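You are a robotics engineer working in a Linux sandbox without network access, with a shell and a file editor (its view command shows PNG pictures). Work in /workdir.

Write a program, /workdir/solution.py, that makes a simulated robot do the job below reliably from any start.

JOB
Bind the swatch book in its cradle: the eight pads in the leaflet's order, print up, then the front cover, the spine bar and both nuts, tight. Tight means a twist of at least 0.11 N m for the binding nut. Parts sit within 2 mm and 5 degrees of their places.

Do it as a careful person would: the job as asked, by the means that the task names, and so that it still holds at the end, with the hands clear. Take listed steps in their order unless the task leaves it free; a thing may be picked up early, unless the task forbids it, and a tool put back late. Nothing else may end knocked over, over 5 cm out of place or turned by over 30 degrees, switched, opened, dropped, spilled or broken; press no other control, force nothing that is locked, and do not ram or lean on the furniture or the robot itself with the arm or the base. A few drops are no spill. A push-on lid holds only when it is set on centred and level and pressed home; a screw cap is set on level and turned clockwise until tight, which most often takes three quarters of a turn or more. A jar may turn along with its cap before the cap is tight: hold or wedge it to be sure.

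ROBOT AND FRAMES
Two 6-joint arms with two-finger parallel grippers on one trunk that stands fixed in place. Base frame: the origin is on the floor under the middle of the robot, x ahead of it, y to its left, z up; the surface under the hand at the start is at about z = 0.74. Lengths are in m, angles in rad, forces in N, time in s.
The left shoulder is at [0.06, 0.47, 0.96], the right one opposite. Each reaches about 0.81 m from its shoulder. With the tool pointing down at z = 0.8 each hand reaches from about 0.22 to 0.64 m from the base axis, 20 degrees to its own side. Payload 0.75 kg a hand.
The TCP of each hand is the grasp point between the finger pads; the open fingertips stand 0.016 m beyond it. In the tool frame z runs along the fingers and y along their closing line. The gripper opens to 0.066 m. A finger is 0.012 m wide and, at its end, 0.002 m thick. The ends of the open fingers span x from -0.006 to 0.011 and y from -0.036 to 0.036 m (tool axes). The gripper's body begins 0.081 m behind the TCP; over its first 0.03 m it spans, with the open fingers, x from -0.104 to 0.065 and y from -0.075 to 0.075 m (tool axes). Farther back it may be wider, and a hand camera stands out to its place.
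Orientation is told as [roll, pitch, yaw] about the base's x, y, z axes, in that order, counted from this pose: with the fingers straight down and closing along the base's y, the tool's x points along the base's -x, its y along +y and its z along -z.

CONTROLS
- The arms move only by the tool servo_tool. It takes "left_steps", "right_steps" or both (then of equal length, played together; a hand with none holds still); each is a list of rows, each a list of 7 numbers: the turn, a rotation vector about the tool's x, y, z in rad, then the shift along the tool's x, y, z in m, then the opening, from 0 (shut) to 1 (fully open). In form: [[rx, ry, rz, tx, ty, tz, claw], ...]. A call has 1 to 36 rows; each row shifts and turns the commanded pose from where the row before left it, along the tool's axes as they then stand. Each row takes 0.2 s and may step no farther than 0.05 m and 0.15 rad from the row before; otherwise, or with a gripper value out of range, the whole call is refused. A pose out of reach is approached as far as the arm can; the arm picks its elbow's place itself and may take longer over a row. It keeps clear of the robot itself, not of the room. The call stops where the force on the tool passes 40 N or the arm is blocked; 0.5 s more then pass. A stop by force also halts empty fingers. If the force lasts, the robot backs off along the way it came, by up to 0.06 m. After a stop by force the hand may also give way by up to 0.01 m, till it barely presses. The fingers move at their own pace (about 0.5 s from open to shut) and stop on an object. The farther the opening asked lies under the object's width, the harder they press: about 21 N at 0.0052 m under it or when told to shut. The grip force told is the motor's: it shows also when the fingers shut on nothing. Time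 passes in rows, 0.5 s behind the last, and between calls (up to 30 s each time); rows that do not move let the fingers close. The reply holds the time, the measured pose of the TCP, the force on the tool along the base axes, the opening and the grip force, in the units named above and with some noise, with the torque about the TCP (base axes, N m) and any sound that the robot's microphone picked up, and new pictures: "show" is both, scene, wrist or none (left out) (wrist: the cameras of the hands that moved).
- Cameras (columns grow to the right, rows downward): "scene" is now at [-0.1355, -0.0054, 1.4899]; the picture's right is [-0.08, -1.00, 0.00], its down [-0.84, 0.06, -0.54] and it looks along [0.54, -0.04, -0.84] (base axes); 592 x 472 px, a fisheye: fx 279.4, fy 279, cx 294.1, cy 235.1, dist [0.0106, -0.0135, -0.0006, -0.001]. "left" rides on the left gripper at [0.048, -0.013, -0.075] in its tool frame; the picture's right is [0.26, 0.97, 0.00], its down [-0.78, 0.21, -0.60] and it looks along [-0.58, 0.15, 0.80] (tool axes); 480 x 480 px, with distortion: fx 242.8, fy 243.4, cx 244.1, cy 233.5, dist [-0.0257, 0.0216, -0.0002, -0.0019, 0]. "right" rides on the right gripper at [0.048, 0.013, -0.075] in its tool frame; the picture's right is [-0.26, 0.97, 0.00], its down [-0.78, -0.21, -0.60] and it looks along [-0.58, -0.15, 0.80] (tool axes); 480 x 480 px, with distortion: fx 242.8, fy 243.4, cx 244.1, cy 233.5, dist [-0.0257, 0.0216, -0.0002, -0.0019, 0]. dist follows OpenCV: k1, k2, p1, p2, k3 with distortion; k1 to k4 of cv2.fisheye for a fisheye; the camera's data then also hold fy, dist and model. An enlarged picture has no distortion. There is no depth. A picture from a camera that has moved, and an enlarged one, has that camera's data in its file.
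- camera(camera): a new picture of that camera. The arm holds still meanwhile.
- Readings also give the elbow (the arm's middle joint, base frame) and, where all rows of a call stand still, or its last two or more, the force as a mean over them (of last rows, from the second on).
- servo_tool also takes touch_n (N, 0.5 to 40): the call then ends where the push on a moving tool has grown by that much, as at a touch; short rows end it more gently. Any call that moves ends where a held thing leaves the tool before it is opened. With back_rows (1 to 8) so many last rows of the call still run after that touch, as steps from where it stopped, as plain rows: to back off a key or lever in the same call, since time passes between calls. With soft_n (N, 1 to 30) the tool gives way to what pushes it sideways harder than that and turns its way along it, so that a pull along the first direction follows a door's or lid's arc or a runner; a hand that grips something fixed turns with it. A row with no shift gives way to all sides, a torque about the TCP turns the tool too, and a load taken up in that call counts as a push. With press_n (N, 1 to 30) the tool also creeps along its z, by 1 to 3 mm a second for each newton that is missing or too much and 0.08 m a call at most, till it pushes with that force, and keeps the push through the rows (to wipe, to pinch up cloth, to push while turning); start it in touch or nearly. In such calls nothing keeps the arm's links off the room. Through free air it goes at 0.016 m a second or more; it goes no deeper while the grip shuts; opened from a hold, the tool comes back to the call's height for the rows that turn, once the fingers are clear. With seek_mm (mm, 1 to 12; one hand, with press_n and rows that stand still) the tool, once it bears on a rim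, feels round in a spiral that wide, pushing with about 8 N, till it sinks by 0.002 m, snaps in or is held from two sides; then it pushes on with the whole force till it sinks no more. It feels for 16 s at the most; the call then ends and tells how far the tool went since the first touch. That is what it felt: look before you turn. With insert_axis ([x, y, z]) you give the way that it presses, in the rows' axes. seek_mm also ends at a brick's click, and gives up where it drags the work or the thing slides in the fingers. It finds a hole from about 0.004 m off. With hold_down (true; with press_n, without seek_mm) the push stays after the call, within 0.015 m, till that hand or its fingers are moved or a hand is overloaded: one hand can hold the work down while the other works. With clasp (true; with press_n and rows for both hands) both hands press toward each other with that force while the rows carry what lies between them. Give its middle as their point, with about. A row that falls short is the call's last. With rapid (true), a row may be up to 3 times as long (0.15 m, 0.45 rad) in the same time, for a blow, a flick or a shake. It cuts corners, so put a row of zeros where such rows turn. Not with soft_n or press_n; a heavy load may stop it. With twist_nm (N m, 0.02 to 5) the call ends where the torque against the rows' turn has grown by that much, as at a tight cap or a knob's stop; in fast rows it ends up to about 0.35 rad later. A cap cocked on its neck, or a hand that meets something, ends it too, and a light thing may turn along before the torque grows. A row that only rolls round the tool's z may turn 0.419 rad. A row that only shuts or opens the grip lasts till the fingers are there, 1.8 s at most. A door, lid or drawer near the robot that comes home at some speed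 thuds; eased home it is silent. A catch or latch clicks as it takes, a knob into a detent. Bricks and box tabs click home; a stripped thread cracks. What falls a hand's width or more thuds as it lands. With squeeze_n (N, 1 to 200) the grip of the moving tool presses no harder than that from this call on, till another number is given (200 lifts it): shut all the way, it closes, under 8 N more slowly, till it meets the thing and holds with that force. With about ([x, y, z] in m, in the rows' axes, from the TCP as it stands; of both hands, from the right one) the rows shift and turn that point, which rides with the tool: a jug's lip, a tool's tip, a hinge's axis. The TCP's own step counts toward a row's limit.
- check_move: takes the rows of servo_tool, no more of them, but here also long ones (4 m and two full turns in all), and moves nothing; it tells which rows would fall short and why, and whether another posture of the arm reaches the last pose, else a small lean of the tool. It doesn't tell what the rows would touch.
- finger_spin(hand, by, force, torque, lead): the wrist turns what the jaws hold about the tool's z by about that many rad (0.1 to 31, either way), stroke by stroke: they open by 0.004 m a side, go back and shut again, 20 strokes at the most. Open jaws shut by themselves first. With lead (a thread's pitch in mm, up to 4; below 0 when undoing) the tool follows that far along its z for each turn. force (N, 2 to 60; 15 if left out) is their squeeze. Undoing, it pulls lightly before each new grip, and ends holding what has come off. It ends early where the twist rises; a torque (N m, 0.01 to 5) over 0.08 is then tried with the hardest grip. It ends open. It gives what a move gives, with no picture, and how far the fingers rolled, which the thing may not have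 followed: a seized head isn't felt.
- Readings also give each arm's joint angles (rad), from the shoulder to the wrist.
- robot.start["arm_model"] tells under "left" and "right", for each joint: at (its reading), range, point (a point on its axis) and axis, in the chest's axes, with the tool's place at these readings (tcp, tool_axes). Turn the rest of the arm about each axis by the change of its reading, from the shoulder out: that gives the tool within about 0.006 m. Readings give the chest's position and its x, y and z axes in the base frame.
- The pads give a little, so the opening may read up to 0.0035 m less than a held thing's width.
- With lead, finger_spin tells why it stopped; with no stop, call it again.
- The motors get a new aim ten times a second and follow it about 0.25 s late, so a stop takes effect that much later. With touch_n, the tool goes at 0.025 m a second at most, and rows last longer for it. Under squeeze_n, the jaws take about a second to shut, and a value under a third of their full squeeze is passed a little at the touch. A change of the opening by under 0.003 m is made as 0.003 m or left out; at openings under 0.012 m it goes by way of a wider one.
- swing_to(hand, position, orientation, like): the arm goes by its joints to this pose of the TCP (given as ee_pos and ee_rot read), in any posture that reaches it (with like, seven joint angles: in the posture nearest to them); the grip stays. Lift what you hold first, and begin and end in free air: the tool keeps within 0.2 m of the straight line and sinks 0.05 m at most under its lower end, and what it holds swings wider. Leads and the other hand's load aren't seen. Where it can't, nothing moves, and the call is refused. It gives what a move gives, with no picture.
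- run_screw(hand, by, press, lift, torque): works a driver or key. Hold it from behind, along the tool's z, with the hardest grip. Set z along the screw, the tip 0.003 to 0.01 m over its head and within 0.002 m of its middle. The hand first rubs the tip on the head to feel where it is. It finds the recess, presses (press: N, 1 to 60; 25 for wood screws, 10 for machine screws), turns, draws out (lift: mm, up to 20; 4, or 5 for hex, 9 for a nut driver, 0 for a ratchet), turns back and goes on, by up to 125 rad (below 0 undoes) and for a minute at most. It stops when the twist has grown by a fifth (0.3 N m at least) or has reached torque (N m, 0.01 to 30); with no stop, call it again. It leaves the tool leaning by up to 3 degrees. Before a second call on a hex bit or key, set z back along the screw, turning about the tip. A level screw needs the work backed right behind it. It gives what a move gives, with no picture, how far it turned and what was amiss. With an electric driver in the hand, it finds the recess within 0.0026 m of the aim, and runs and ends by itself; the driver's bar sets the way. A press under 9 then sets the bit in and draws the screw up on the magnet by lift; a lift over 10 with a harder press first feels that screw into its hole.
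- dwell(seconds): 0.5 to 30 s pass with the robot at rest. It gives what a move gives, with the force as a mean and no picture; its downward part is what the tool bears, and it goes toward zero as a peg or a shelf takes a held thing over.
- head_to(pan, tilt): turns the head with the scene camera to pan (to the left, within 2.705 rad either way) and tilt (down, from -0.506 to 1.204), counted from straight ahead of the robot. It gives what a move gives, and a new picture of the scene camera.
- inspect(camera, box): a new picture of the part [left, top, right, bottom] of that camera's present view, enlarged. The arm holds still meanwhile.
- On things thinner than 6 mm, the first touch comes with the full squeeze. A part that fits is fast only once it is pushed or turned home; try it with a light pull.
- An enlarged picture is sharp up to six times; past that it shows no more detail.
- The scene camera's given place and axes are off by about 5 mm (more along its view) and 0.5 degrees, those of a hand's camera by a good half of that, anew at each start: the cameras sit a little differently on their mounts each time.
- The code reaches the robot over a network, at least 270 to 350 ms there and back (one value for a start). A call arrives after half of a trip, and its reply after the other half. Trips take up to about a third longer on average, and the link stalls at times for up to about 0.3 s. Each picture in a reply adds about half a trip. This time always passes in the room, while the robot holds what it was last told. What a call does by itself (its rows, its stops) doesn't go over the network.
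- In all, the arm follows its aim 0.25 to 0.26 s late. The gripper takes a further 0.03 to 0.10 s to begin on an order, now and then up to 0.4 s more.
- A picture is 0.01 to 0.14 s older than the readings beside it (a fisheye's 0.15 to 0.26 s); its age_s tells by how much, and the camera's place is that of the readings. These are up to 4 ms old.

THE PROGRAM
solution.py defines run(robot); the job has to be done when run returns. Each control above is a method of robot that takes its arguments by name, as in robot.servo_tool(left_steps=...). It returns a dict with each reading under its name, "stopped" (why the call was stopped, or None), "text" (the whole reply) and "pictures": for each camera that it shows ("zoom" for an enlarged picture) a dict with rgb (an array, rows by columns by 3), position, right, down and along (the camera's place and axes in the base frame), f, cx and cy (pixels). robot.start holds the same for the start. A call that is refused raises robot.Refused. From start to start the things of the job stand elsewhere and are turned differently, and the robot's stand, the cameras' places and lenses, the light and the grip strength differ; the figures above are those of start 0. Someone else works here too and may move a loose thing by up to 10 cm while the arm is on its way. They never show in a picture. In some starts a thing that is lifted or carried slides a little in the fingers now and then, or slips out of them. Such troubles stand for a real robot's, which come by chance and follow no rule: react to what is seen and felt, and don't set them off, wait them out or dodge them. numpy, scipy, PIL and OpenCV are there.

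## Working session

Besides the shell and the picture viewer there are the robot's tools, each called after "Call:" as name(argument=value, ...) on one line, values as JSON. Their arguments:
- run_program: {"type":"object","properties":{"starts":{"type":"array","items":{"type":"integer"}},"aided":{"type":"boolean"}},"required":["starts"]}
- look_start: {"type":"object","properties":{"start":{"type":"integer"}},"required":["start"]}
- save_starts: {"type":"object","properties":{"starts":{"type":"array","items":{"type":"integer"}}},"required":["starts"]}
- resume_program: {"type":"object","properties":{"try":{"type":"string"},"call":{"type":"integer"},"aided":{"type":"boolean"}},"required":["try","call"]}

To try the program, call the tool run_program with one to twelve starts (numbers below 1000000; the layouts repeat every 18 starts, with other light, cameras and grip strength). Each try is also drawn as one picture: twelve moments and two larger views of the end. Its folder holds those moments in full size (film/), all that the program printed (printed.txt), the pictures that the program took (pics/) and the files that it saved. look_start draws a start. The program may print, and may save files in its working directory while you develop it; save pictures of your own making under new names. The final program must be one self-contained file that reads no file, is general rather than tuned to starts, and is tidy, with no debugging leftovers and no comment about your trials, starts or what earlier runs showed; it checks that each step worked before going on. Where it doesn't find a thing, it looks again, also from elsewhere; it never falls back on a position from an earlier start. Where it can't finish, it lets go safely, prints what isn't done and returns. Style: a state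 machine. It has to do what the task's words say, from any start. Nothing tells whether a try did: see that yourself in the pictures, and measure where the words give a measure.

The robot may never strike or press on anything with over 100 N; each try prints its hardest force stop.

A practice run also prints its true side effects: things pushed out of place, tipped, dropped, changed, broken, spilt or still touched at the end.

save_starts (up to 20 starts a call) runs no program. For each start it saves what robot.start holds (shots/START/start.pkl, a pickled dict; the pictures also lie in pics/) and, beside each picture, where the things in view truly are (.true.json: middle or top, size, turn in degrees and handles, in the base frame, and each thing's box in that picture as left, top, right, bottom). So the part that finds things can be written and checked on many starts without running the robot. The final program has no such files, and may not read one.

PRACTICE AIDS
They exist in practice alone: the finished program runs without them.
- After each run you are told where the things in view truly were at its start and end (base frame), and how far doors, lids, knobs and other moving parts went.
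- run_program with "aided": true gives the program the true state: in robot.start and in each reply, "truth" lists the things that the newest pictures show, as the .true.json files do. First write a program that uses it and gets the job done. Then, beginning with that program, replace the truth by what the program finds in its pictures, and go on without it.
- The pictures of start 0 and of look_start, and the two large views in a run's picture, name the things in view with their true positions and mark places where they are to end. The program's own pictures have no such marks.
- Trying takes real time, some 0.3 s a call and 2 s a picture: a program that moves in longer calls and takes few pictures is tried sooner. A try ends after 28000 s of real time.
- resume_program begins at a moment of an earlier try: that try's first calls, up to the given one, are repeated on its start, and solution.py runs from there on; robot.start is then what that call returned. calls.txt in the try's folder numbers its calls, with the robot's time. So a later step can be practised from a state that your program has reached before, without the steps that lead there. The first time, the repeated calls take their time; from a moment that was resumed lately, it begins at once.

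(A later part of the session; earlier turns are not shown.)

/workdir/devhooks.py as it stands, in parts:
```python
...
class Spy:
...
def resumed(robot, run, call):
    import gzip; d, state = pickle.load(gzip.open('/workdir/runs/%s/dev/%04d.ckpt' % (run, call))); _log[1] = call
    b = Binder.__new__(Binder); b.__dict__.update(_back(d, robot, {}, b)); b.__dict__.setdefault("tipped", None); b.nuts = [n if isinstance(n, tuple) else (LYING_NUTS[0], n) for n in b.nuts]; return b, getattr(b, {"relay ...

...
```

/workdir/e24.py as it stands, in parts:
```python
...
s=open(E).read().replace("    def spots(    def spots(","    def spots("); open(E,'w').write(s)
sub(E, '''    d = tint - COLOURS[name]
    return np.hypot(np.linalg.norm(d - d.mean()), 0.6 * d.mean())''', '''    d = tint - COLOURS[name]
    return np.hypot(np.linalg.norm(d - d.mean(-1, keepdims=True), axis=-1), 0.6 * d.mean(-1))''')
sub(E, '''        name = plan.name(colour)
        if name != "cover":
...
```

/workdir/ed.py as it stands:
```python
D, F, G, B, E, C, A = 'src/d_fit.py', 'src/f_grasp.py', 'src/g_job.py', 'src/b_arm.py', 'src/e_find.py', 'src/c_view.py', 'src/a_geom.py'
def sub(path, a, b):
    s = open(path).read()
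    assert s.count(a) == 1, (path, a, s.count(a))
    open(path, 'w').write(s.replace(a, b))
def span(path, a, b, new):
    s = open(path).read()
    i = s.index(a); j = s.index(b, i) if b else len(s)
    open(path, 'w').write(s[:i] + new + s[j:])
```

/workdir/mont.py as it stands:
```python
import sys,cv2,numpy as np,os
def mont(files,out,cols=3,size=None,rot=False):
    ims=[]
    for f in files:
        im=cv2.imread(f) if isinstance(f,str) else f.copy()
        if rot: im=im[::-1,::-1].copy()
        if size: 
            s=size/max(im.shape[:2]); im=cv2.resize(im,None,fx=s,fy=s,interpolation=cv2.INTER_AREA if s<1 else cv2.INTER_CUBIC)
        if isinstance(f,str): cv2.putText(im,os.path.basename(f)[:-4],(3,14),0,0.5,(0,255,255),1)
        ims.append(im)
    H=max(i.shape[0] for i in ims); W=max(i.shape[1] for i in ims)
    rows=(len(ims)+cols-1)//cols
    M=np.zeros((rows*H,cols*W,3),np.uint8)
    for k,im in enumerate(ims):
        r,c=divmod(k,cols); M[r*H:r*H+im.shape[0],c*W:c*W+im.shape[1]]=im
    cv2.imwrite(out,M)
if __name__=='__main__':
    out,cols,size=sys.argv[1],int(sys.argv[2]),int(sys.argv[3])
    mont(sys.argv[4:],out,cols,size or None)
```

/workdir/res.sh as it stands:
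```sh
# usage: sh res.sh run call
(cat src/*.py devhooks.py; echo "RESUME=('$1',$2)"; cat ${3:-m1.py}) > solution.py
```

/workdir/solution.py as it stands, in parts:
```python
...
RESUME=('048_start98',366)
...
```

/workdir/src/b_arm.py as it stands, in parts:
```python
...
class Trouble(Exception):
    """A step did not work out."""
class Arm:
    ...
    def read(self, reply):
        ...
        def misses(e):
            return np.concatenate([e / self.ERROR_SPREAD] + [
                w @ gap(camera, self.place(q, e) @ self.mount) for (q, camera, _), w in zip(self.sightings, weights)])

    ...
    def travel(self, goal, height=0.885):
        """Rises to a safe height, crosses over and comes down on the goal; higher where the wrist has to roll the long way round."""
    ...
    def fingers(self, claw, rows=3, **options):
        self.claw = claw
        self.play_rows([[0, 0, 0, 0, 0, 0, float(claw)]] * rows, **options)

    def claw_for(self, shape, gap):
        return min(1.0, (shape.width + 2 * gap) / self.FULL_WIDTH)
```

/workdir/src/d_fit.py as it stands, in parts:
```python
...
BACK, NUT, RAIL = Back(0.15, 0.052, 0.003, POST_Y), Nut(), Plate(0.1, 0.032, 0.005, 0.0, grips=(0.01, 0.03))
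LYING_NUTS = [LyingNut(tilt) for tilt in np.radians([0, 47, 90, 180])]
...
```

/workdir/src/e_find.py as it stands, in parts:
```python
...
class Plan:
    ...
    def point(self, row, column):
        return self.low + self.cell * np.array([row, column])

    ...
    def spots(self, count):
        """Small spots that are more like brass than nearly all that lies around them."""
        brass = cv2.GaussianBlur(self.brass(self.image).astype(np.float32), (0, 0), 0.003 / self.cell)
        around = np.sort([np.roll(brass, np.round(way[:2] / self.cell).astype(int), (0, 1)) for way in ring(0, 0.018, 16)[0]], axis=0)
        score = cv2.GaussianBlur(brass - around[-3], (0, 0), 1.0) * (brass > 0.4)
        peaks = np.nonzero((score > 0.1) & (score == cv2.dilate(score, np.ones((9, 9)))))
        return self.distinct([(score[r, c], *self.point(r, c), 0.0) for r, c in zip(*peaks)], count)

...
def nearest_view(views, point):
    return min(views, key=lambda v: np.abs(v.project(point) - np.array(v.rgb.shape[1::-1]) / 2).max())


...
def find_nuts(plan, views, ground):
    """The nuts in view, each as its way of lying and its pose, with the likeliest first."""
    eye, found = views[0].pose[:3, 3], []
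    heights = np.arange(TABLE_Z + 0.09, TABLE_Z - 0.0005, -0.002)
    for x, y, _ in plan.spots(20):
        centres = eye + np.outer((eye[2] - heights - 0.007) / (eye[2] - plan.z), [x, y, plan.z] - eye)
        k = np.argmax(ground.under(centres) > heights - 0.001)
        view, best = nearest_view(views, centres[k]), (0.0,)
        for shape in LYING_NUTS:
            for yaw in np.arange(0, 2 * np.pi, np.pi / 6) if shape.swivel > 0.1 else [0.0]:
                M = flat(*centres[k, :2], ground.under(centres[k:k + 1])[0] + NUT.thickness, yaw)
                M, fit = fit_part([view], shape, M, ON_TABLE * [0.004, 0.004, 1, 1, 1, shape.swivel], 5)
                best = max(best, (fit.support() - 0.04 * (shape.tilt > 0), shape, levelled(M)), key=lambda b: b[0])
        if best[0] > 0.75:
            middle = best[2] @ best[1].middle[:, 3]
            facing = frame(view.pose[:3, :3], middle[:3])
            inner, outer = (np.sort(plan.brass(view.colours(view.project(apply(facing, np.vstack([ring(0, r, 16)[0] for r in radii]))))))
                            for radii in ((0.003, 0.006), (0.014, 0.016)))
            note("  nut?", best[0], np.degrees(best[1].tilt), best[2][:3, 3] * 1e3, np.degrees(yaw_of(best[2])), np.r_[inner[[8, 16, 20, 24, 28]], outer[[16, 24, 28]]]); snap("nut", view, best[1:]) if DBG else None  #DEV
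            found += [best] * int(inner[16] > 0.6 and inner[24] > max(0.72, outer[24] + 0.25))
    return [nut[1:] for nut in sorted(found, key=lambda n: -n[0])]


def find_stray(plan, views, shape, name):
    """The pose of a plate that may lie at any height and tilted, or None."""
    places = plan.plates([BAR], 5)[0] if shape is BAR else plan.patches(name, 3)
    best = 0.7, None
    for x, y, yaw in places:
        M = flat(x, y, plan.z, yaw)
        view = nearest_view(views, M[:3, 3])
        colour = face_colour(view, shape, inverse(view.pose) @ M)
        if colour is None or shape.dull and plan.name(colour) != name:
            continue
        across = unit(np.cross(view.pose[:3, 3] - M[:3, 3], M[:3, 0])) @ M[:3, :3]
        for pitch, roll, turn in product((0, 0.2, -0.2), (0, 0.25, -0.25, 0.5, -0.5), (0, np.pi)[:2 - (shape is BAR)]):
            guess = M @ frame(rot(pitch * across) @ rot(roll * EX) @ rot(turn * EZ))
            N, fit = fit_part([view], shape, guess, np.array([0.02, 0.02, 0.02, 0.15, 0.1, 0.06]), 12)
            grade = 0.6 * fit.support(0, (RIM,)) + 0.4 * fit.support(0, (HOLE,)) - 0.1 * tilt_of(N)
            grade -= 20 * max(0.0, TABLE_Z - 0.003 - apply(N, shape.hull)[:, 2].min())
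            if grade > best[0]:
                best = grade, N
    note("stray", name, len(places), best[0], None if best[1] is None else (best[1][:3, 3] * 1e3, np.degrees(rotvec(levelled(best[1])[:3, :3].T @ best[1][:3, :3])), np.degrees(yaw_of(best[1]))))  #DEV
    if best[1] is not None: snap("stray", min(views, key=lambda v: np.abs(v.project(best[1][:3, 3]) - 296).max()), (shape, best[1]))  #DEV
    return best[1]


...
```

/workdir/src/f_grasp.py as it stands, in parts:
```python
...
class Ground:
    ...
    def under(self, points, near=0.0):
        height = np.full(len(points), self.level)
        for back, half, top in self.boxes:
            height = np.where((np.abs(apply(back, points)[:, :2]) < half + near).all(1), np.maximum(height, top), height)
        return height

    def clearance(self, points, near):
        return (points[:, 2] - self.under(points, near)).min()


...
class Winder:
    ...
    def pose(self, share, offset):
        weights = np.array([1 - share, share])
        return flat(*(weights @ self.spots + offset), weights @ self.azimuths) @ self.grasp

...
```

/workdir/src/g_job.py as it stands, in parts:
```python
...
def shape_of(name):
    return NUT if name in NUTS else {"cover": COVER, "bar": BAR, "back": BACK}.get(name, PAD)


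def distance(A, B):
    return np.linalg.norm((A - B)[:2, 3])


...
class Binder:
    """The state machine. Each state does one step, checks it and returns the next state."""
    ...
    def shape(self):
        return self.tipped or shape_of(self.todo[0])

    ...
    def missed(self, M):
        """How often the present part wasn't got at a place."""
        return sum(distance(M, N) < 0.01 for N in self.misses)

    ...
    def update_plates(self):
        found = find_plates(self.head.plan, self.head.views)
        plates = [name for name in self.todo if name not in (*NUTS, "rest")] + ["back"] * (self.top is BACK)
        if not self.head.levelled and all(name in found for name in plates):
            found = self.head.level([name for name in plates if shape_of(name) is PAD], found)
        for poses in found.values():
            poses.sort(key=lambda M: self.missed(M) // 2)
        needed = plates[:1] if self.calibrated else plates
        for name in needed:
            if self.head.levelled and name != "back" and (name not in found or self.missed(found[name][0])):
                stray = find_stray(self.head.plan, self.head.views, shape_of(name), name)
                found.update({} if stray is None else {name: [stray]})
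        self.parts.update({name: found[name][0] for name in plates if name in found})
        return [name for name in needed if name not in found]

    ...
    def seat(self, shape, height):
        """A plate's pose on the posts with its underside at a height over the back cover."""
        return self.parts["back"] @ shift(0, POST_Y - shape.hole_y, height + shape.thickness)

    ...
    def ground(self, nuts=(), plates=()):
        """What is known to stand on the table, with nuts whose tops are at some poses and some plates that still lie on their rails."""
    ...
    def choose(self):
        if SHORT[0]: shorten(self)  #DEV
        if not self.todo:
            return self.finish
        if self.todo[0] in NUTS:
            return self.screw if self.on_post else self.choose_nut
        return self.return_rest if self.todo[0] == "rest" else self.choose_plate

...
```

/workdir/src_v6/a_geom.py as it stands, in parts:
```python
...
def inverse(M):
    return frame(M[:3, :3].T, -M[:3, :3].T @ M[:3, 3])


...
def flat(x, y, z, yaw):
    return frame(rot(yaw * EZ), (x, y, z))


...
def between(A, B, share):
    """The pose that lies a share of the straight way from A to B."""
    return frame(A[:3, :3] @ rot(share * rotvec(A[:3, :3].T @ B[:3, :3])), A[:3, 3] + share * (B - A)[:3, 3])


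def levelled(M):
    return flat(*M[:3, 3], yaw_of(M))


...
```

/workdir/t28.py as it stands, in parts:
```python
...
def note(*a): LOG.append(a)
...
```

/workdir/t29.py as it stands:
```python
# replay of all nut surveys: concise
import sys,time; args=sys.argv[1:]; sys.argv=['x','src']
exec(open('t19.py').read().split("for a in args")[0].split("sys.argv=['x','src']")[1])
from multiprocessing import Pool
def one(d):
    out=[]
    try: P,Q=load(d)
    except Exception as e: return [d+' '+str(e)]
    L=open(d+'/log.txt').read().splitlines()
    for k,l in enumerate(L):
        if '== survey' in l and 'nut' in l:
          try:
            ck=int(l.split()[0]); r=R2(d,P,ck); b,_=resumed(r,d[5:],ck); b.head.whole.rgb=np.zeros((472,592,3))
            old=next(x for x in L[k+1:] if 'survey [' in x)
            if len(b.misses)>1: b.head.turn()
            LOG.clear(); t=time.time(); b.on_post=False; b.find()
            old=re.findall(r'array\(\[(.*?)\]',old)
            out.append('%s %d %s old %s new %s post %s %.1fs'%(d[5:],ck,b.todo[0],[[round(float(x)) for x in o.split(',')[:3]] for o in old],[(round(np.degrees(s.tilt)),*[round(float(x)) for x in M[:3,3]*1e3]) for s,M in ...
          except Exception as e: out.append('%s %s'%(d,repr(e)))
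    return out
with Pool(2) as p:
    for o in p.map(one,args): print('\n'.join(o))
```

```bash
cd /workdir; grep -v "hover\|sink\|dip\|practise\|stroke \[\|nut?\|at grasp\|== choose\|== pick\|== survey" runs/052_start98/log.txt | sed "s/{'back.*766\]}//; s/np.float64//g; s/array//g" | cut -c1-170 | head -190
```

```text
 366 == set_nut ['first nut'] t=0 real=0
 368 DROP [ 437.38 -308.77  822.32]
 368 == recover ['first nut'] t=828 real=5
 374 survey [] {'back': [0.516, -0.014, 0.765]} [((0.0), ([ 427.9 , -392.16,  751.67])), ((3.141592653589793), ([ 502.88, -376.4 ,  752.04]))]
 374 tipped plan 8.829 right [180.   -35.   137.51  80.  ]
 376 above right [-0.01  0.21 -0.14 -0.09 -0.4   0.  ] 0.9375  [122.09 107.92  38.24]
 378 down right [-0.51 -0.11 -0.14 -0.38 -0.31  0.  ] 0.9722  None
 382 width 0.0179
 383 == relay ['first nut'] t=858 real=27
 394 survey [] {'back': [0.516, -0.014, 0.765]} [((0.0), ([ 427.93, -392.14,  751.68])), ((1.5707963267948966), ([307.87, -47.78, 770.4 ]))]
 394 tipped plan 0.985 left [ 90.   -35.    85.45  80.  ]
 398 above left [   0.51   -8.28   -0.13    0.06    0.47 -133.61] 0.7614 * [121.15  79.92  20.26]
 402 down left [  0.34   0.3   -0.14  -0.14   6.   -23.75] 0.79 * None
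 406 width 0.0175
 407 == relay ['first nut'] t=930 real=78
 422 survey [] {'back': [0.516, -0.014, 0.765]} [((0.0), ([ 427.85, -392.12,  751.75])), ((0.0), ([318.27, -50.05, 770.26]))]
 422 nut plan 0.1115 left True [ 33. -90. -70.]
 424 above left [-0.69  0.59 -0.04  0.04  0.03  0.  ] 1  [254.49 254.17 213.55]
 426 down left [ 0.37  0.1  -0.06  0.07  0.06  0.  ] 1  None
 430 width 0.0179
 432 held left [ 0.03  0.1  -0.06  0.06  0.37  0.  ] 1  None
 432 == set_nut ['first nut'] t=996 real=130
 434 SOUND heard: thud
 434 DROP [ 498.8  -343.64  825.62]
 434 == recover ['first nut'] t=1004 real=136
 440 survey [] {'back': [0.516, -0.014, 0.765]} [((0.0), ([ 427.9 , -392.11,  751.69])), ((3.141592653589793), ([ 390.19, -354.37,  751.94]))]
 440 tipped plan 8.828 right [180. -35.   0.  80.]
 444 above right [ 0.53  0.38 -0.02  0.13 -0.32 -0.  ] 0.955  [220.18 214.49 135.86]
 447 down right [-0.21 -0.27 -0.19  0.07 -0.54 -0.  ] 1  None
 451 width 0.0183
 452 == relay ['first nut'] t=1053 real=167
 466 survey [] {'back': [0.516, -0.014, 0.765]} [((0.0), ([ 427.86, -392.15,  751.74])), ((1.5707963267948966), ([309.14, -46.7 , 770.39]))]
 466 tipped plan 0.985 left [ 90. -35.  84.  80.]
 470 above left [   1.37   -8.54   -0.09   -0.02    0.09 -114.12] 0.7443 * [149.52  95.28  24.46]
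 475 down left [-0.87  0.01 -0.12 -0.01  0.43 61.06] 0.7294 * None
 478 width 0.0179
 479 == relay ['first nut'] t=1145 real=229
 498 survey [] {'back': [0.516, -0.014, 0.765]} [((0.0), ([ 427.85, -392.09,  751.75])), ((0.0), ([320.03, -49.09, 770.23]))]
 498 nut plan 0.1115 left True [ 33. -90. -70.]
 500 above left [-0.38  0.12 -0.03  0.03  0.02  0.  ] 1  [244.82 240.86 192.58]
 502 down left [ 0.12  0.63 -0.03  0.04  0.03  0.  ] 1  None
 505 width 0.0179
 507 held left [-0.2  -1.56 -0.01 -0.01  0.07  0.  ] 1  None
 507 == set_nut ['first nut'] t=1218 real=286
 509 SOUND heard: thud, thud
 509 DROP [ 477.17 -359.67  816.47]
 509 == recover ['first nut'] t=1225 real=292
 515 survey [] {'back': [0.516, -0.014, 0.765]} [((0.0), ([ 427.88, -392.17,  751.7 ]))]
 515 nut plan 1.057 right True [42. 70. 55.]
 517 above right [-0.11  0.56 -0.02 -0.06  0.02  0.  ] 1  [254.45 254.37 253.54]
 520 down right [ 0.01  0.13 -0.07 -0.1   0.23  0.  ] 1  None
 524 width 0.0179
 526 held right [ 0.33 -1.56 -0.03 -0.02  0.47  0.  ] 1  None
 526 == set_nut ['first nut'] t=1261 real=317
 528 DROP [ 416.6  -349.35  824.42]
 528 == recover ['first nut'] t=1266 real=320
 534 survey [] {'back': [0.516, -0.014, 0.765]} [((3.141592653589793), ([ 404.77, -379.52,  751.97]))]
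 534 tipped plan 8.829 right [180.   -35.   120.32  80.  ]
 536 above right [-0.65  0.   -0.08 -0.14 -0.38  0.  ] 0.9844  [153.29 128.49  62.4 ]
 540 down right [-0.29 -0.21 -0.22 -0.16 -0.54  0.  ] 0.9861  None
 544 width 0.0179
 545 == relay ['first nut'] t=1301 real=343
 557 survey [] {'back': [0.516, -0.014, 0.765]} [((1.5707963267948966), ([315.95, -46.59, 770.47]))]
 557 tipped plan 0.985 left [ 90.   -35.    79.81  80.  ]
 561 above left [  0.74  -2.97  -0.15  -0.07   0.48 -18.31] 0.7717 * [146.63  95.81  24.58]
 566 down left [  0.27   0.22  -0.08  -0.11   0.18 -59.7 ] 0.85 * None
 569 width 0.0175
 570 == relay ['first nut'] t=1380 real=396
 586 survey [] {'back': [0.516, -0.014, 0.765]} [((0.0), ([318.02, -49.46, 770.24]))]
 586 nut plan 0.1115 left True [ 33. -90. -70.]
 588 above left [-0.62  0.74 -0.02  0.01  0.01  0.  ] 1  [254.34 254.06 214.63]
 590 down left [ 0.15 -0.05 -0.06  0.09  0.07  0.  ] 1  None
 594 width 0.0179
 596 held left [ 0.48 -1.05 -0.01 -0.    0.16 -0.  ] 1  None
 596 == set_nut ['first nut'] t=1448 real=452
 598 DROP [ 428.31 -389.56  806.36]
 598 == recover ['first nut'] t=1456 real=458
 604 survey [] {'back': [0.516, -0.014, 0.765]} [((3.141592653589793), ([ 342.34, -117.96,  751.89]))]
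 604 tipped plan 9.353 right [180.   -35.   -84.98  80.  ]
 608 above right [ 0.52  1.06 -0.09  0.35 -0.35  0.  ] 0.8466  [224.6  192.94 142.29]
 612 down right [-0.22  0.15 -0.2   0.21 -0.64 -0.  ] 0.9444  None
 616 width 0.0183
 617 == relay ['first nut'] t=1512 real=494
 630 survey [] {'back': [0.516, -0.014, 0.765]} [((1.5707963267948966), ([312.44, -46.6 , 770.47]))]
 630 tipped plan 0.985 left [ 90.   -35.    80.65  80.  ]
 634 above left [ -1.68  -2.71  -0.12  -0.08   0.42 -20.69] 0.8696  [131.88  83.78  21.08]
 637 down left [ 2.68 -0.16 -0.16 -6.01  0.45 -5.78] 0.82 * None
 641 width 0.0175
 642 == relay ['first nut'] t=1595 real=551
 655 survey [] {'back': [0.516, -0.014, 0.765]} [((0.0), ([319.8 , -46.8 , 770.24]))]
 655 nut plan 0.1115 left True [ 33. -90. -70.]
 657 above left [-0.46  0.85 -0.02  0.02  0.02  0.  ] 1  [254.34 253.96 211.44]
 659 down left [ 0.29 -0.04 -0.06  0.07  0.07  0.  ] 1  None
 662 width 0.0179
 664 held left [-0.13 -1.63 -0.04  0.07  0.23  0.  ] 1  None
 664 == set_nut ['first nut'] t=1657 real=600
 666 SOUND heard: thud
 666 DROP [ 472.55 -332.02  814.12]
 666 == recover ['first nut'] t=1664 real=606
 672 survey [] {'back': [0.516, -0.014, 0.765]} [((1.5707963267948966), ([ 342.54, -316.78,  751.65]))]
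 672 tipped plan 0.9592 right [ 90.   -35.   -29.78  80.  ]
 676 above right [  1.73   0.8   -0.2   -0.02   0.31 -18.66] 0.8906  [118.89  93.18  33.33]
 678 down right [-0.32 -0.34 -0.2  -0.06 -0.02 -4.82] 0.955  None
 681 width 0.0175
 682 == relay ['first nut'] t=1710 real=636
 697 survey [] {'back': [0.516, -0.014, 0.765]} [((0.0), ([315.78, -47.72, 770.21]))]
 697 nut plan 0.1115 left True [ 33. -90. -70.]
 699 above left [-0.63  0.7  -0.02  0.01  0.02  0.  ] 1  [254.01 254.35 208.31]
 705 down left [ 0.24 -0.02 -0.05  0.08  0.05  0.  ] 1  None
 708 width 0.0183
 710 held left [ 0.34 -0.18 -0.01 -0.    0.05  0.  ] 1  None
 710 == set_nut ['first nut'] t=1792 real=698
 712 DROP [ 479.77 -352.79  827.05]
 712 == recover ['first nut'] t=1800 real=703
 718 survey [] {'back': [0.516, -0.014, 0.765]} [((3.141592653589793), ([349.31, -90.01, 758.43]))]
 718 tipped plan 8.829 right [180.  -35.  154.7  80. ]
 720 above right [-0.69  0.9  -0.13  0.05 -0.23  0.  ] 0.8281 * [161.88 122.58  48.66]
 724 down right [ 0.06 -1.24 -0.13  0.4  -0.45  0.  ] 0.8194 * None
 727 width 0.0179
 728 == relay ['first nut'] t=1842 real=733
 739 survey [] {'back': [0.516, -0.014, 0.765]} [((1.5707963267948966), ([315.52, -47.64, 770.47]))]
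 739 tipped plan 0.985 left [ 90.   -35.    79.43  80.  ]
 743 above left [  0.11  -2.84  -0.09  -0.02   0.28 -43.83] 0.8207 * [138.82  89.    21.13]
 750 down left [  0.81   0.16  -0.18   0.03  -5.97 -29.79] 0.85 * None
 753 width 0.0175
 754 == relay ['first nut'] t=1924 real=789
 771 survey [] {'back': [0.516, -0.014, 0.765]} [((0.0), ([318.93, -49.41, 770.18]))]
 771 nut plan 0.1115 left True [ 33. -90. -70.]
 773 above left [ 0.23  0.58 -0.02  0.    0.01  0.  ] 1  [253.85 253.89 211.27]
 776 down left [-0.75  0.22 -0.05  0.07  0.02  0.  ] 1  None
 780 width 0.0175
 782 held left [ 0.5  -0.4  -0.03  0.03  0.08  0.  ] 1  None
 782 == set_nut ['first nut'] t=1996 real=846
```

```bash
cd /workdir && cat > m7.py <<'EOF'

def run(robot):
    b,state=resumed(Spy(robot),*RESUME)
    rng=np.random.default_rng(SEED); left=list(SHARES)
    thread=Binder.thread; n=len(b.todo); choose=Binder.choose
    def ch(s): return None if len(s.todo)<n else choose(s)
    ch.__name__='choose'; Binder.choose=ch
    def drop(s):
        if not left: return thread(s)
        share,z=left.pop(0); arm=s.arm; s.troubles=0; s.misses=[]
        M=between(levelled(s.origin),s.seat(s.shape,0.05),share); M[2,3]=z
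        arm.travel(M@inverse(arm.held),0.87); arm.fingers(arm.claw_for(s.shape,0.003)); note('DROP',M[:3,3]*1e3)
        arm.held=None
        return s.recover
    drop.__name__='thread'
    Binder.thread=drop
    b.run(getattr(b,state.__name__))
SEED=1
SHARES=[(0.0,0.81),(0.05,0.87),(0.35,0.87),(0.6,0.87),(0.9,0.85)]
EOF
sh res.sh 048_start98 334 m7.py
```

```text
(no output)
```

Call:
resume_program(try="048_start98", call=334)

```text
start 98: the program ran to its end; ended at 1288 s after 234 calls; force stops 0; side effects: none; picture: runs/053_start98/film.png
truly, at the start (base frame, m): purple swatch pad middle [0.509, -0.257, 0.76], turned -99.0 degrees; blue swatch pad middle [0.398, 0.227, 0.76], turned -113.0 degrees; green swatch pad middle [0.552, 0.161, 0.76], turned -113.0 degrees; yellow swatch pad middle [0.343, -0.231, 0.76], turned -99.0 degrees; orange swatch pad middle [0.32, 0.26, 0.76], turned -113.0 degrees; red swatch pad middle [0.592, -0.269, 0.76], turned -99.0 degrees; pink swatch pad middle [0.475, 0.194, 0.76], turned -113.0 degrees; white swatch pad middle [0.426, -0.244, 0.76], turned -99.0 degrees; front cover middle [0.321, -0.045, 0.759], turned -92.0 degrees; spine bar middle [0.406, -0.048, 0.759], turned -92.0 degrees; binding nut middle [0.431, -0.389, 0.746], turned -83.0 degrees; binding nut middle [0.51, -0.371, 0.746], turned 97.0 degrees; cover rest middle [0.361, -0.046, 0.749], turned -92.0 degrees; pad rest middle [0.467, -0.25, 0.749], turned -99.0 degrees; back cover middle [0.518, -0.01, 0.791], turned -90.0 degrees; pad rest middle [0.436, 0.211, 0.749], turned -113.0 degrees
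truly, at the end (base frame, m): purple swatch pad middle [0.518, -0.01, 0.767], turned -90.0 degrees; blue swatch pad middle [0.517, -0.009, 0.772], turned -90.0 degrees; green swatch pad middle [0.518, -0.009, 0.777], turned -90.0 degrees; yellow swatch pad middle [0.518, -0.01, 0.782], turned -90.0 degrees; orange swatch pad middle [0.517, -0.009, 0.787], turned -90.0 degrees; red swatch pad middle [0.517, -0.01, 0.792], turned -90.0 degrees; pink swatch pad middle [0.518, -0.009, 0.797], turned -90.0 degrees; white swatch pad middle [0.518, -0.01, 0.802], turned -90.0 degrees; front cover middle [0.517, -0.01, 0.806], turned -90.0 degrees; spine bar middle [0.508, -0.014, 0.809], turned -90.0 degrees; binding nut middle [0.431, -0.389, 0.746], turned -83.0 degrees; binding nut middle [0.51, -0.371, 0.746], turned 97.0 degrees; pad rest middle [0.467, -0.25, 0.749], turned -99.0 degrees; yellow t-shirt middle [0.508, 0.658, 0.753], its own corners (two of the hem, then the upper outer ends) [[0.301, 0.792, 0.742], [0.441, 0.493, 0.744], [0.535, 0.533, 0.741], [0.646, 0.878, 0.742]], the middle of its top edge [0.636, 0.587, 0.742], 58% lying open; pad rest middle [0.436, 0.211, 0.749], turned -113.0 degrees
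In pick: the bar isn't where it was
In pick: the bar isn't in the fingers
In pick: the bar isn't where it was
In pick: the bar isn't where it was
In choose_plate: the bar is out of reach
In choose_stray: the bar has fallen out of reach
In choose_plate: the bar is out of reach
In choose_stray: the bar has fallen out of reach
In choose_stray: the bar has fallen out of reach
In choose_plate: the bar is out of reach
In choose_plate: the bar is out of reach
Not done: bar, first nut, second nut, first nut again
```

```bash
cd /workdir; grep -v "hover\|sink\|dip\|practise\|stroke \[\|nut?\|== choose \|== pick\|== survey" runs/053_start98/log.txt | sed "s/'back.*\],//; s/np.float64//g; s/array//g" | cut -c1-200 | head -150; ls runs/053_start98/dev | grep -v ckpt | tr '\n' ' '
```

```text
 334 == thread ['bar'] t=0 real=518
 336 DROP [404.04 -51.06 810.  ]
 336 == recover ['bar'] t=763 real=523
 342 survey [] {'bar': [0.397, -0.05, 0.761], 'back': [0.516, -0.014, 0.765]} []
 342 == choose_plate ['bar'] t=771 real=535
 342   grasp left 3 1.889 (0.052, 35, 3)
 342   grasp right 3 1.351 (0.052, 35, 3)
 344 book right [ 0.55 -0.38  0.29  0.04  0.76 -0.46  0.6  -0.46 -1.14 -0.53  0.04 -3.08] [1.0] [1.0, 1.0]
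 346 above right [ 0.48  0.25  0.35 -1.04  3.14  2.86] 1  [254.29 254.1  254.13]
 350 down right [-0.16  0.46 -0.25 -0.11  0.12 -3.13] 0.9107  None
 353 at grasp [-0.23 -1.53 -0.41 -0.43 -2.45  3.27]
 354 width 0.0156
 356 held right [-0.    0.3   0.52 -5.04  7.77 -4.12] 0.9107  None
 356 == thread ['bar'] t=810 real=558
 358 SOUND heard: thud
 358 DROP [403.79 -48.1  870.  ]
 358 == recover ['bar'] t=814 real=562
 364 survey [] {'bar': [0.395, -0.049, 0.761], 'back': [0.516, -0.014, 0.766]} []
 364 == choose_plate ['bar'] t=822 real=573
 364   grasp left 3 1.805 (0.052, 35, 3)
 364   grasp right 3 1.337 (0.052, 35, 0)
 366 book right [ 0.04  0.07 -0.34 -0.03  0.49 -0.45  0.61 -0.39 -0.98 -2.31  0.46 -2.51] [0.9736842105263158] [1.0, 1.0]
 368 above right [ 0.28  0.79  0.66 -1.7  -2.56  3.1 ] 1  [254.34 254.34 254.41]
 371 down right [ 0.05 -0.07 -0.55 -0.51  2.41 -1.07] 0.9107  None
 375 at grasp [ 1.06  0.5   0.32  4.4  -0.92 11.07]
 376 width 0.0156
 378 held right [-0.21  1.55  0.12 -6.77  6.32 -5.1 ] 0.9286  None
 378 == thread ['bar'] t=858 real=596
 380 SOUND heard: thud
 380 DROP [442.69 -36.64 870.  ]
 380 == recover ['bar'] t=863 real=600
 386 survey [] {'bar': [0.429, -0.037, 0.761], 'back': [0.516, -0.014, 0.765]} []
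 386 == choose_plate ['bar'] t=871 real=611
 386   grasp left 3 1.818 (0.052, 35, 3)
 386   grasp right 3 1.334 (0.052, 35, 0)
 388 book right [ 0.27 -0.19 -0.18 -0.2   0.55  0.66  0.7  -0.46 -0.99 -3.81  1.48 -2.98] [0.9736842105263158] [1.0, 1.0]
 390 above right [ -1.31  12.03  -0.4    0.3   -0.68 -43.67] 0.5683 * [254.07 253.99 253.82]
 390 TROUBLE the bar isn't where it was
 391 == recover ['bar'] t=888 real=621
 397 stray bar 5 0.9988 (([443.41, -36.83, 741.09]), ([ 0.38,  0.54, -0.  ]), (-89.33840929261719))
 397 survey [] {'bar': [0.443, -0.037, 0.741], 'back': [0.516, -0.014, 0.765]} []
 397 == choose_plate ['bar'] t=899 real=637
 397 == choose_stray ['bar'] t=899 real=637
 397 stray plan 1.491 right [18.   0.  -2.5] [-30.   0.] [ 422.86 -247.05  760.86]
 399 above right [ 0.51 -0.93  1.37 -6.16 -5.12 -5.12] 0.9554  [254.26 254.06 254.01]
 402 down right [ 0.07 -0.06 -0.13  1.57  2.31 -0.86] 0.9286  None
 406 at grasp [ 5.42  2.68 -5.26 -9.9   7.34 -2.58]
 407 width 0
 408 TROUBLE the bar isn't in the fingers
 409 == recover ['bar'] t=933 real=660
 416 stray bar 5 0.9749 (([443.05, -38.19, 740.6 ]), ([-1.26,  1.25,  0.01]), (-89.5924369218069))
 416 survey [] {'bar': [0.443, -0.038, 0.741], 'back': [0.516, -0.014, 0.765]} []
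 416 == choose_plate ['bar'] t=944 real=679
 416 == choose_stray ['bar'] t=944 real=679
 416 stray plan 1.688 left [-52.    0.   -2.5] [30.  0.] [318.49 -47.66 761.51]
 418 above left [ -0.2   -1.38   2.58  27.91 -11.21 -14.66] 0.9524  [250.08 246.72 244.98]
 421 down left [ 1.05 -0.01  0.67  0.33  2.66 -1.48] 0.9286  None
 428 at grasp [ 0.22 -1.11 -1.83 -1.46 14.77  1.89]
 429 width 0.0156
 432 held left [ 0.59  2.34  0.1  -2.86 -8.05  2.32] 0.8929  None
 432 == relay ['bar'] t=985 real=710
 448 survey [] {'bar': [0.318, -0.049, 0.76], 'back': [0.516, -0.014, 0.765]} []
 448 == choose_plate ['bar'] t=1015 real=747
 448   grasp left 3 1.997 (0.052, 35, 3)
 448   grasp right 3 1.611 (0.052, 35, 0)
 450 book right [-0.24 -0.12  0.22  0.14  0.64  0.62  0.72 -0.43 -0.94  0.13  1.3  -1.89] [0.9912280701754386] [1.0, 1.0]
 452 above right [ 0.63  0.64 -0.23  1.8   7.3   2.33] 0.9554  [254.39 254.23 252.7 ]
 455 down right [-0.04 -0.47  0.18  1.15 -5.97  2.58] 0.875  None
 459 at grasp [ 3.07  0.55 -1.91 -5.42  5.24  6.4 ]
 460 width 0.0152
 462 held right [-0.12  2.19  0.85 -0.79  6.92  7.68] 0.9286  None
 462 == thread ['bar'] t=1051 real=772
 464 SOUND heard: thud
 464 DROP [446.19 -28.28 870.  ]
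 464 == recover ['bar'] t=1057 real=777
 470 survey [] {'bar': [0.429, -0.02, 0.761], 'back': [0.516, -0.014, 0.765]} []
 470 == choose_plate ['bar'] t=1065 real=788
 470   grasp left 3 1.775 (0.052, 35, 3)
 470   grasp right 3 1.329 (0.052, 35, 0)
 472 book right [ 0.15  0.07 -0.25 -0.17  0.43 -0.91  0.7  -0.43 -0.92 -2.83  1.1  -2.26] [0.9736842105263158] [1.0, 1.0]
 474 above right [  2.05  11.78   0.52  -0.58  -3.76 -69.25] 0.5405 * [253.88 253.92 253.78]
 474 TROUBLE the bar isn't where it was
 475 == recover ['bar'] t=1082 real=797
 481 stray bar 5 0.9899 (([442.54, -21.23, 741.84]), ([ 0.03,  1.47, -0.  ]), (-85.30691407970095))
 481 survey [] {'bar': [0.443, -0.021, 0.742], 'back': [0.516, -0.014, 0.765]} []
 481 == choose_plate ['bar'] t=1092 real=812
 481 == choose_stray ['bar'] t=1092 real=812
 481 stray plan 0.8047 left [-52.   0.  -5.] [30.  0.] [318.49 -47.66 761.51]
 483 above left [  0.42  -0.59   1.53   2.54 -19.1  -18.28] 0.9457  [253.75 253.18 251.9 ]
 485 down left [ 0.27  0.2  -0.04  0.91  3.41  0.31] 0.8929  None
 491 at grasp [ 1.84 -0.36 -2.23 -3.77  3.76 -1.5 ]
 492 width 0.0156
 495 held left [  1.07   3.19   0.68  -6.48 -14.02   4.15] 0.8929  None
 495 == relay ['bar'] t=1125 real=835
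 511 survey [] {'bar': [0.318, -0.048, 0.76], 'back': [0.516, -0.014, 0.765]} []
 511 == choose_plate ['bar'] t=1155 real=872
 511   grasp left 3 2.222 (0.052, 35, 3)
 511   grasp right 3 1.474 (0.052, 35, 0)
 513 book right [ 0.01  0.11  0.13 -0.06  0.5  -0.55  0.62 -0.48 -1.08 -0.79 -0.43 -2.89] [0.9824561403508771] [1.0, 1.0]
 515 above right [0.64 0.91 0.25 0.21 4.86 1.86] 1  [254.32 254.37 254.12]
 517 down right [ 0.36 -0.22 -0.28  1.19 -3.93  2.02] 0.8929  None
 521 at grasp [ 3.47 -0.1  -1.38 -5.19  8.25 -1.04]
 522 width 0.0152
 524 held right [-0.14  0.53  0.92 -7.07 15.84 -0.84] 0.875  None
 524 == thread ['bar'] t=1187 real=893
 526 DROP [510.28 -17.8  850.  ]
 526 == recover ['bar'] t=1194 real=899
 532 survey [] {'bar': [0.643, 0.146, 0.761], 'back': [0.516, -0.014, 0.765]} []
 532 == choose_plate ['bar'] t=1203 real=911
 532   grasp left 3 6.302 (0.052, 30, 14)
 532   grasp left 1 6.302 (0.052, 30, 14)
 532   grasp right 2 1.32 (0.052, 35, 0)
 532   grasp right 3 inf None
 532   grasp right 1 inf None
 532   grasp left 2 1.779 (0.052, 39, 3)
 534 book left [-1.28 -0.09  0.21 -0.1  -0.33 -3.89  0.71 -0.42 -0.79 -2.15  1.92  1.81] [0.956140350877193] [1.0, 0.8125]
 536 above left [ 3.8  -0.52  0.22  0.1  -0.41 21.63] 0.4585 * [133.71 131.61 127.29]
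 536 TROUBLE the bar isn't where it was
 537 == recover ['bar'] t=1220 real=922
 543 survey [] {'bar': [0.696, -0.206, 0.761], 'back': [0.516, -0.013, 0.765]} []
 543 == choose_plate ['bar'] t=1230 real=936
 543   grasp left 3 inf None
 543   grasp left 1 inf None
 543   grasp right 2 1.321 (0.052, 35, 0)
 543   grasp right 3 inf None
 543   grasp right 1 inf None
 543   grasp left 2 1.775 (0.052, 39, 3)
 543 TROUBLE the bar is out of reach
 544 == recover ['bar'] t=1230 real=939
 547 stray bar 5 0.878 (([545.19, -10.62, 756.68]), ([-48.39,   0.33,   0.15]), (-90.27764068660683))
 547 survey [] {'bar': [0.545, -0.011, 0.757], 'back': [0.516, -0.013, 0.765]} []
 547 == choose_plate ['bar'] t=1230 real=949
 547 == choose_stray ['bar'] t=1230 real=949
 547 TROUBLE the bar has fallen out of reach
 548 == recover ['bar'] t=1230 real=955
 551 survey [] {'bar': [0.697, -0.206, 0.761], 'back': [0.516, -0.013, 0.765]} []
 551 == choose_plate ['bar'] t=1230 real=962
 551   grasp left 3 inf None
 551   grasp left 1 inf None
 551   grasp right 2 1.321 (0.052, 35, 0)
 551   grasp right 3 inf None
 551   grasp right 1 inf None
 551   grasp left 2 1.775 (0.052, 39, 3)
 551 TROUBLE the bar is out of reach
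 552 == recover ['bar'] t=1230 real=965
 555 stray bar 5 0.9004 (([545.38, -11.46, 756.48]), ([-48.5 ,   0.32,   0.15]), (-90.30793952992602))
 555 survey [] {'bar': [0.545, -0.011, 0.756], 'back': [0.516, -0.013, 0.765]} []
 555 == choose_plate ['bar'] t=1230 real=976
 555 == choose_stray ['bar'] t=1230 real=976
 555 TROUBLE the bar has fallen out of reach
0342_001_plan.jpg 0344_002_book.jpg 0346_003_above.jpg 0350_004_down.jpg 0356_005_held.jpg 0364_006_plan.jpg 0366_007_book.jpg 0368_008_above.jpg 0371_009_down.jpg 0378_010_held.jpg 0386_011_plan.jpg 0388_012_book.jpg 0390_013_above.jpg 0391_014_trouble.jpg 0397_015_stray.jpg 0397_016_plan.jpg 0399_017_above.jpg 0402_018_down.jpg 0408_019_gripped.jpg 0409_020_trouble.jpg 0416_021_stray.jpg 0416_022_plan.jpg 0418_023_above.jpg 0421_024_down.jpg 0430_025_gripped.jpg 0432_026_held.jpg 0448_027_plan.jpg 0450_028_book.jpg 0452_029_above.jpg 0455_030_down.jpg 0462_031_held.jpg 0470_032_plan.jpg 0472_033_book.jpg 0474_034_above.jpg 0475_035_trouble.jpg 0481_036_stray.jpg 0481_037_plan.jpg 0483_038_above.jpg 0485_039_down.jpg 0493_040_gripped.jpg 0495_041_held.jpg 0511_042_plan.jpg 0513_043_book.jpg 0515_044_above.jpg 0517_045_down.jpg 0524_046_held.jpg 0532_047_plan.jpg 0534_048_book.jpg 0536_049_above.jpg 0537_050_trouble.jpg 0543_051_plan.jpg 0544_052_trouble.jpg 0547_053_stray.jpg 0547_054_plan.jpg 0548_055_trouble.jpg 0551_056_plan.jpg 0552_057_trouble.jpg 0555_058_stray.jpg 0555_059_plan.jpg 0556_060_trouble.jpg 0559_061_stray.jpg 0559_062_plan.jpg 0560_063_trouble.jpg 0563_064_plan.jpg 0564_065_trouble.jpg 0567_066_plan.jpg 0568_067_trouble.jpg 
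```

```bash
cd /workdir && python mont.py tmp/m.jpg 2 700 $(ls runs/053_start98/dev/* | grep -E "0532.*jpg|0537.*jpg|0547_053|0534.*jpg")
```

```text
(no output)
```

View /workdir/tmp/m.jpg

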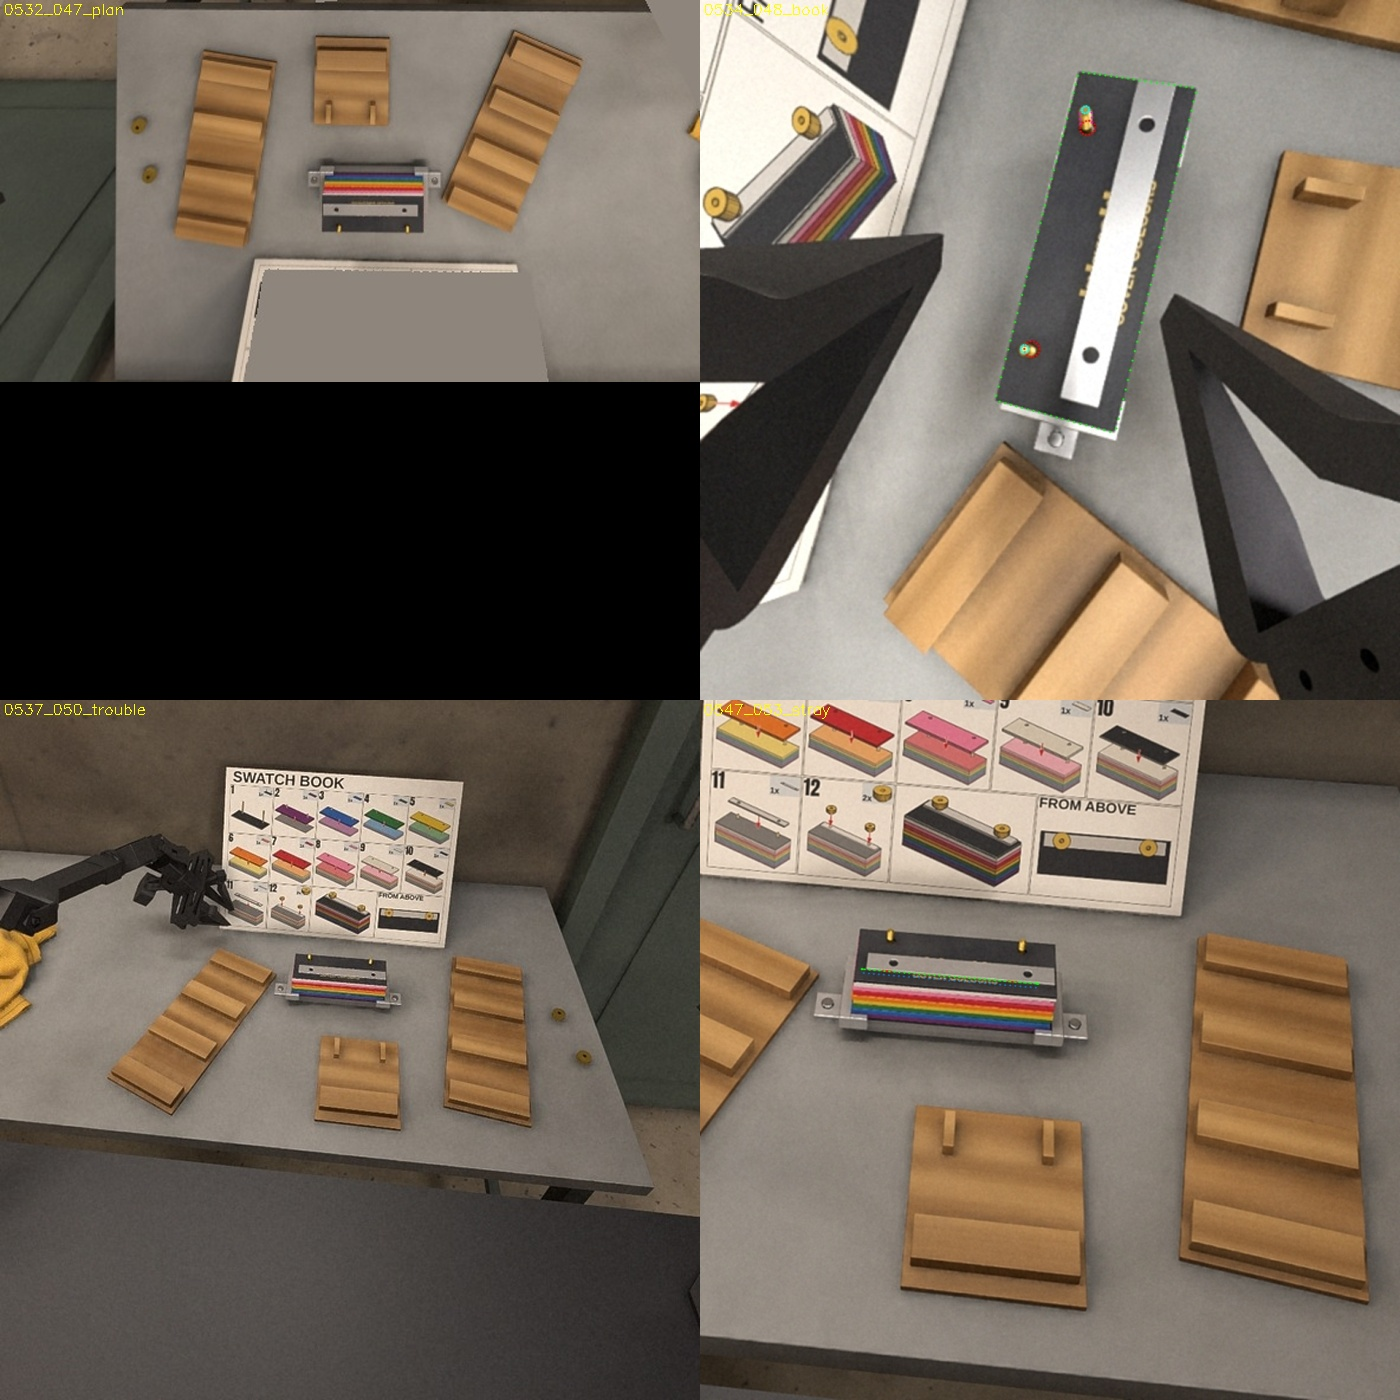

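```bash
cd /workdir && cp -r src src_v7 && cat > e35.py <<'EOF'
from ed import *
sub(F,'''    def clearance(self, points, near):''','''    def meets(self, eye, point, lift):
        """Where the line of sight from an eye through a point first comes within a lift of the ground."""
        heights = np.arange(self.level + 0.09, self.level - 0.0005, -0.002)
        points = eye + np.outer((eye[2] - heights - lift) / (eye[2] - point[2]), point - eye)
        return points[np.argmax(self.under(points) > heights - 0.001)]

    def clearance(self, points, near):''')
span(E,'''    eye, found = views[0].pose[:3, 3], []
''','''        for shape in LYING_NUTS:''','''    found = []
    for x, y, _ in plan.spots(20):
        centre = ground.meets(views[0].pose[:3, 3], np.array([x, y, plan.z]), 0.007)
        view, best = nearest_view(views, centre), (0.0,)
''')
sub(E,"M = flat(*centres[k, :2], ground.under(centres[k:k + 1])[0] + NUT.thickness, yaw)","M = flat(*centre[:2], ground.under(centre[None])[0] + NUT.thickness, yaw)")
sub(E,"def find_stray(plan, views, shape, name):","def find_stray(plan, views, ground, shape, name):")
sub(E,'''        M = flat(x, y, plan.z, yaw)
        view = nearest_view''','''        point = np.array([x, y, plan.z])
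        M = flat(*max(point, ground.meets(views[0].pose[:3, 3], point, shape.thickness), key=lambda p: p[2]), yaw)
        view = nearest_view''')
span(G,'''        for name in needed:
''','''        self.parts.update({name: found''','''        for name in needed if self.head.levelled else ():
            M = found.get(name, [None])[0]
            if name != "back" and (M is None or self.calibrated and self.troubles):
                stray = find_stray(self.head.plan, self.head.views, self.ground(), shape_of(name), name)
                if stray is not None and (M is None or self.missed(M) > self.missed(stray) - (distance(M, stray) > 0.008)
                                          or self.missed(M) and distance(M, stray) <= 0.008):
                    found[name] = [stray]
''')
EOF
grep -n "def span" -A8 ed.py
```

```text
6:def span(path, a, b, new):
7-    s = open(path).read()
8-    i = s.index(a); j = s.index(b, i) if b else len(s)
9-    open(path, 'w').write(s[:i] + new + s[j:])
```

```bash
cd /workdir && python - <<'EOF'
s=open('e35.py').read()
i=s.index("                if stray is not None and (M is None"); j=s.index("                    found[name] = [stray]")
s=s[:i]+"                if stray is not None and (M is None or self.missed(M) or distance(M, stray) > 0.008 and not self.missed(stray)):\n"+s[j:]
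s+='''
sub(G,"""        if np.isinf(cost):
            raise Trouble(f"the {self.todo[0]} is out of reach")""","""        if np.isinf(cost):
            self.misses.append(self.origin)
            raise Trouble(f"the {self.todo[0]} is out of reach")""")
sub(G,"""        if np.isinf(cost):
            raise Trouble(f"the {self.todo[0]} has fallen""","""        if np.isinf(cost):
            self.misses.append(self.origin)
            raise Trouble(f"the {self.todo[0]} has fallen""")
'''
open('e35.py','w').write(s)
EOF
PYTHONPATH=. python e35.py && sed -n '/def update_plates/,/def update_nuts/p' src/g_job.py && sed -i 's/arm.held=None$/arm.held=None; s.troubles=1/; s/^SHARES=.*/SHARES=[(0.9,0.85),(0.97,0.83),(0.45,0.86),(1.0,0.84)]/' m7.py && sh res.sh 048_start98 334 m7.py; python t29.py runs/048_start9[0-3] | cut -c1-200
```

```text
    def update_plates(self):
        found = find_plates(self.head.plan, self.head.views)
        plates = [name for name in self.todo if name not in (*NUTS, "rest")] + ["back"] * (self.top is BACK)
        if not self.head.levelled and all(name in found for name in plates):
            found = self.head.level([name for name in plates if shape_of(name) is PAD], found)
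        for poses in found.values():
            poses.sort(key=lambda M: self.missed(M) // 2)
        needed = plates[:1] if self.calibrated else plates
        for name in needed if self.head.levelled else ():
            M = found.get(name, [None])[0]
            if name != "back" and (M is None or self.calibrated and self.troubles):
                stray = find_stray(self.head.plan, self.head.views, self.ground(), shape_of(name), name)
                if stray is not None and (M is None or self.missed(M) or distance(M, stray) > 0.008 and not self.missed(stray)):
                    found[name] = [stray]
        self.parts.update({name: found[name][0] for name in plates if name in found})
        return [name for name in needed if name not in found]

    def update_nuts(self):
048_start90 368 first nut old [[484, -479, 752], [444, -432, 752]] new [(0, 484, -479, 752), (0, 444, -432, 752)] post False 1.3s
048_start91 347 first nut old [[589, -342, 752], [457, -327, 752]] new [(0, 589, -341, 752), (0, 457, -327, 752)] post False 1.7s
048_start92 373 first nut old [[577, -329, 752], [478, -302, 752]] new [(0, 577, -328, 752), (0, 478, -302, 752)] post False 1.5s
048_start93 386 first nut old [[643, -266, 752], [524, -273, 752]] new [(0, 524, -273, 752), (0, 643, -266, 752)] post False 1.6s
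048_start93 395 first nut old [[586, -259, 752], [524, -273, 752]] new [(0, 587, -259, 752), (0, 524, -273, 752)] post False 1.3s
```

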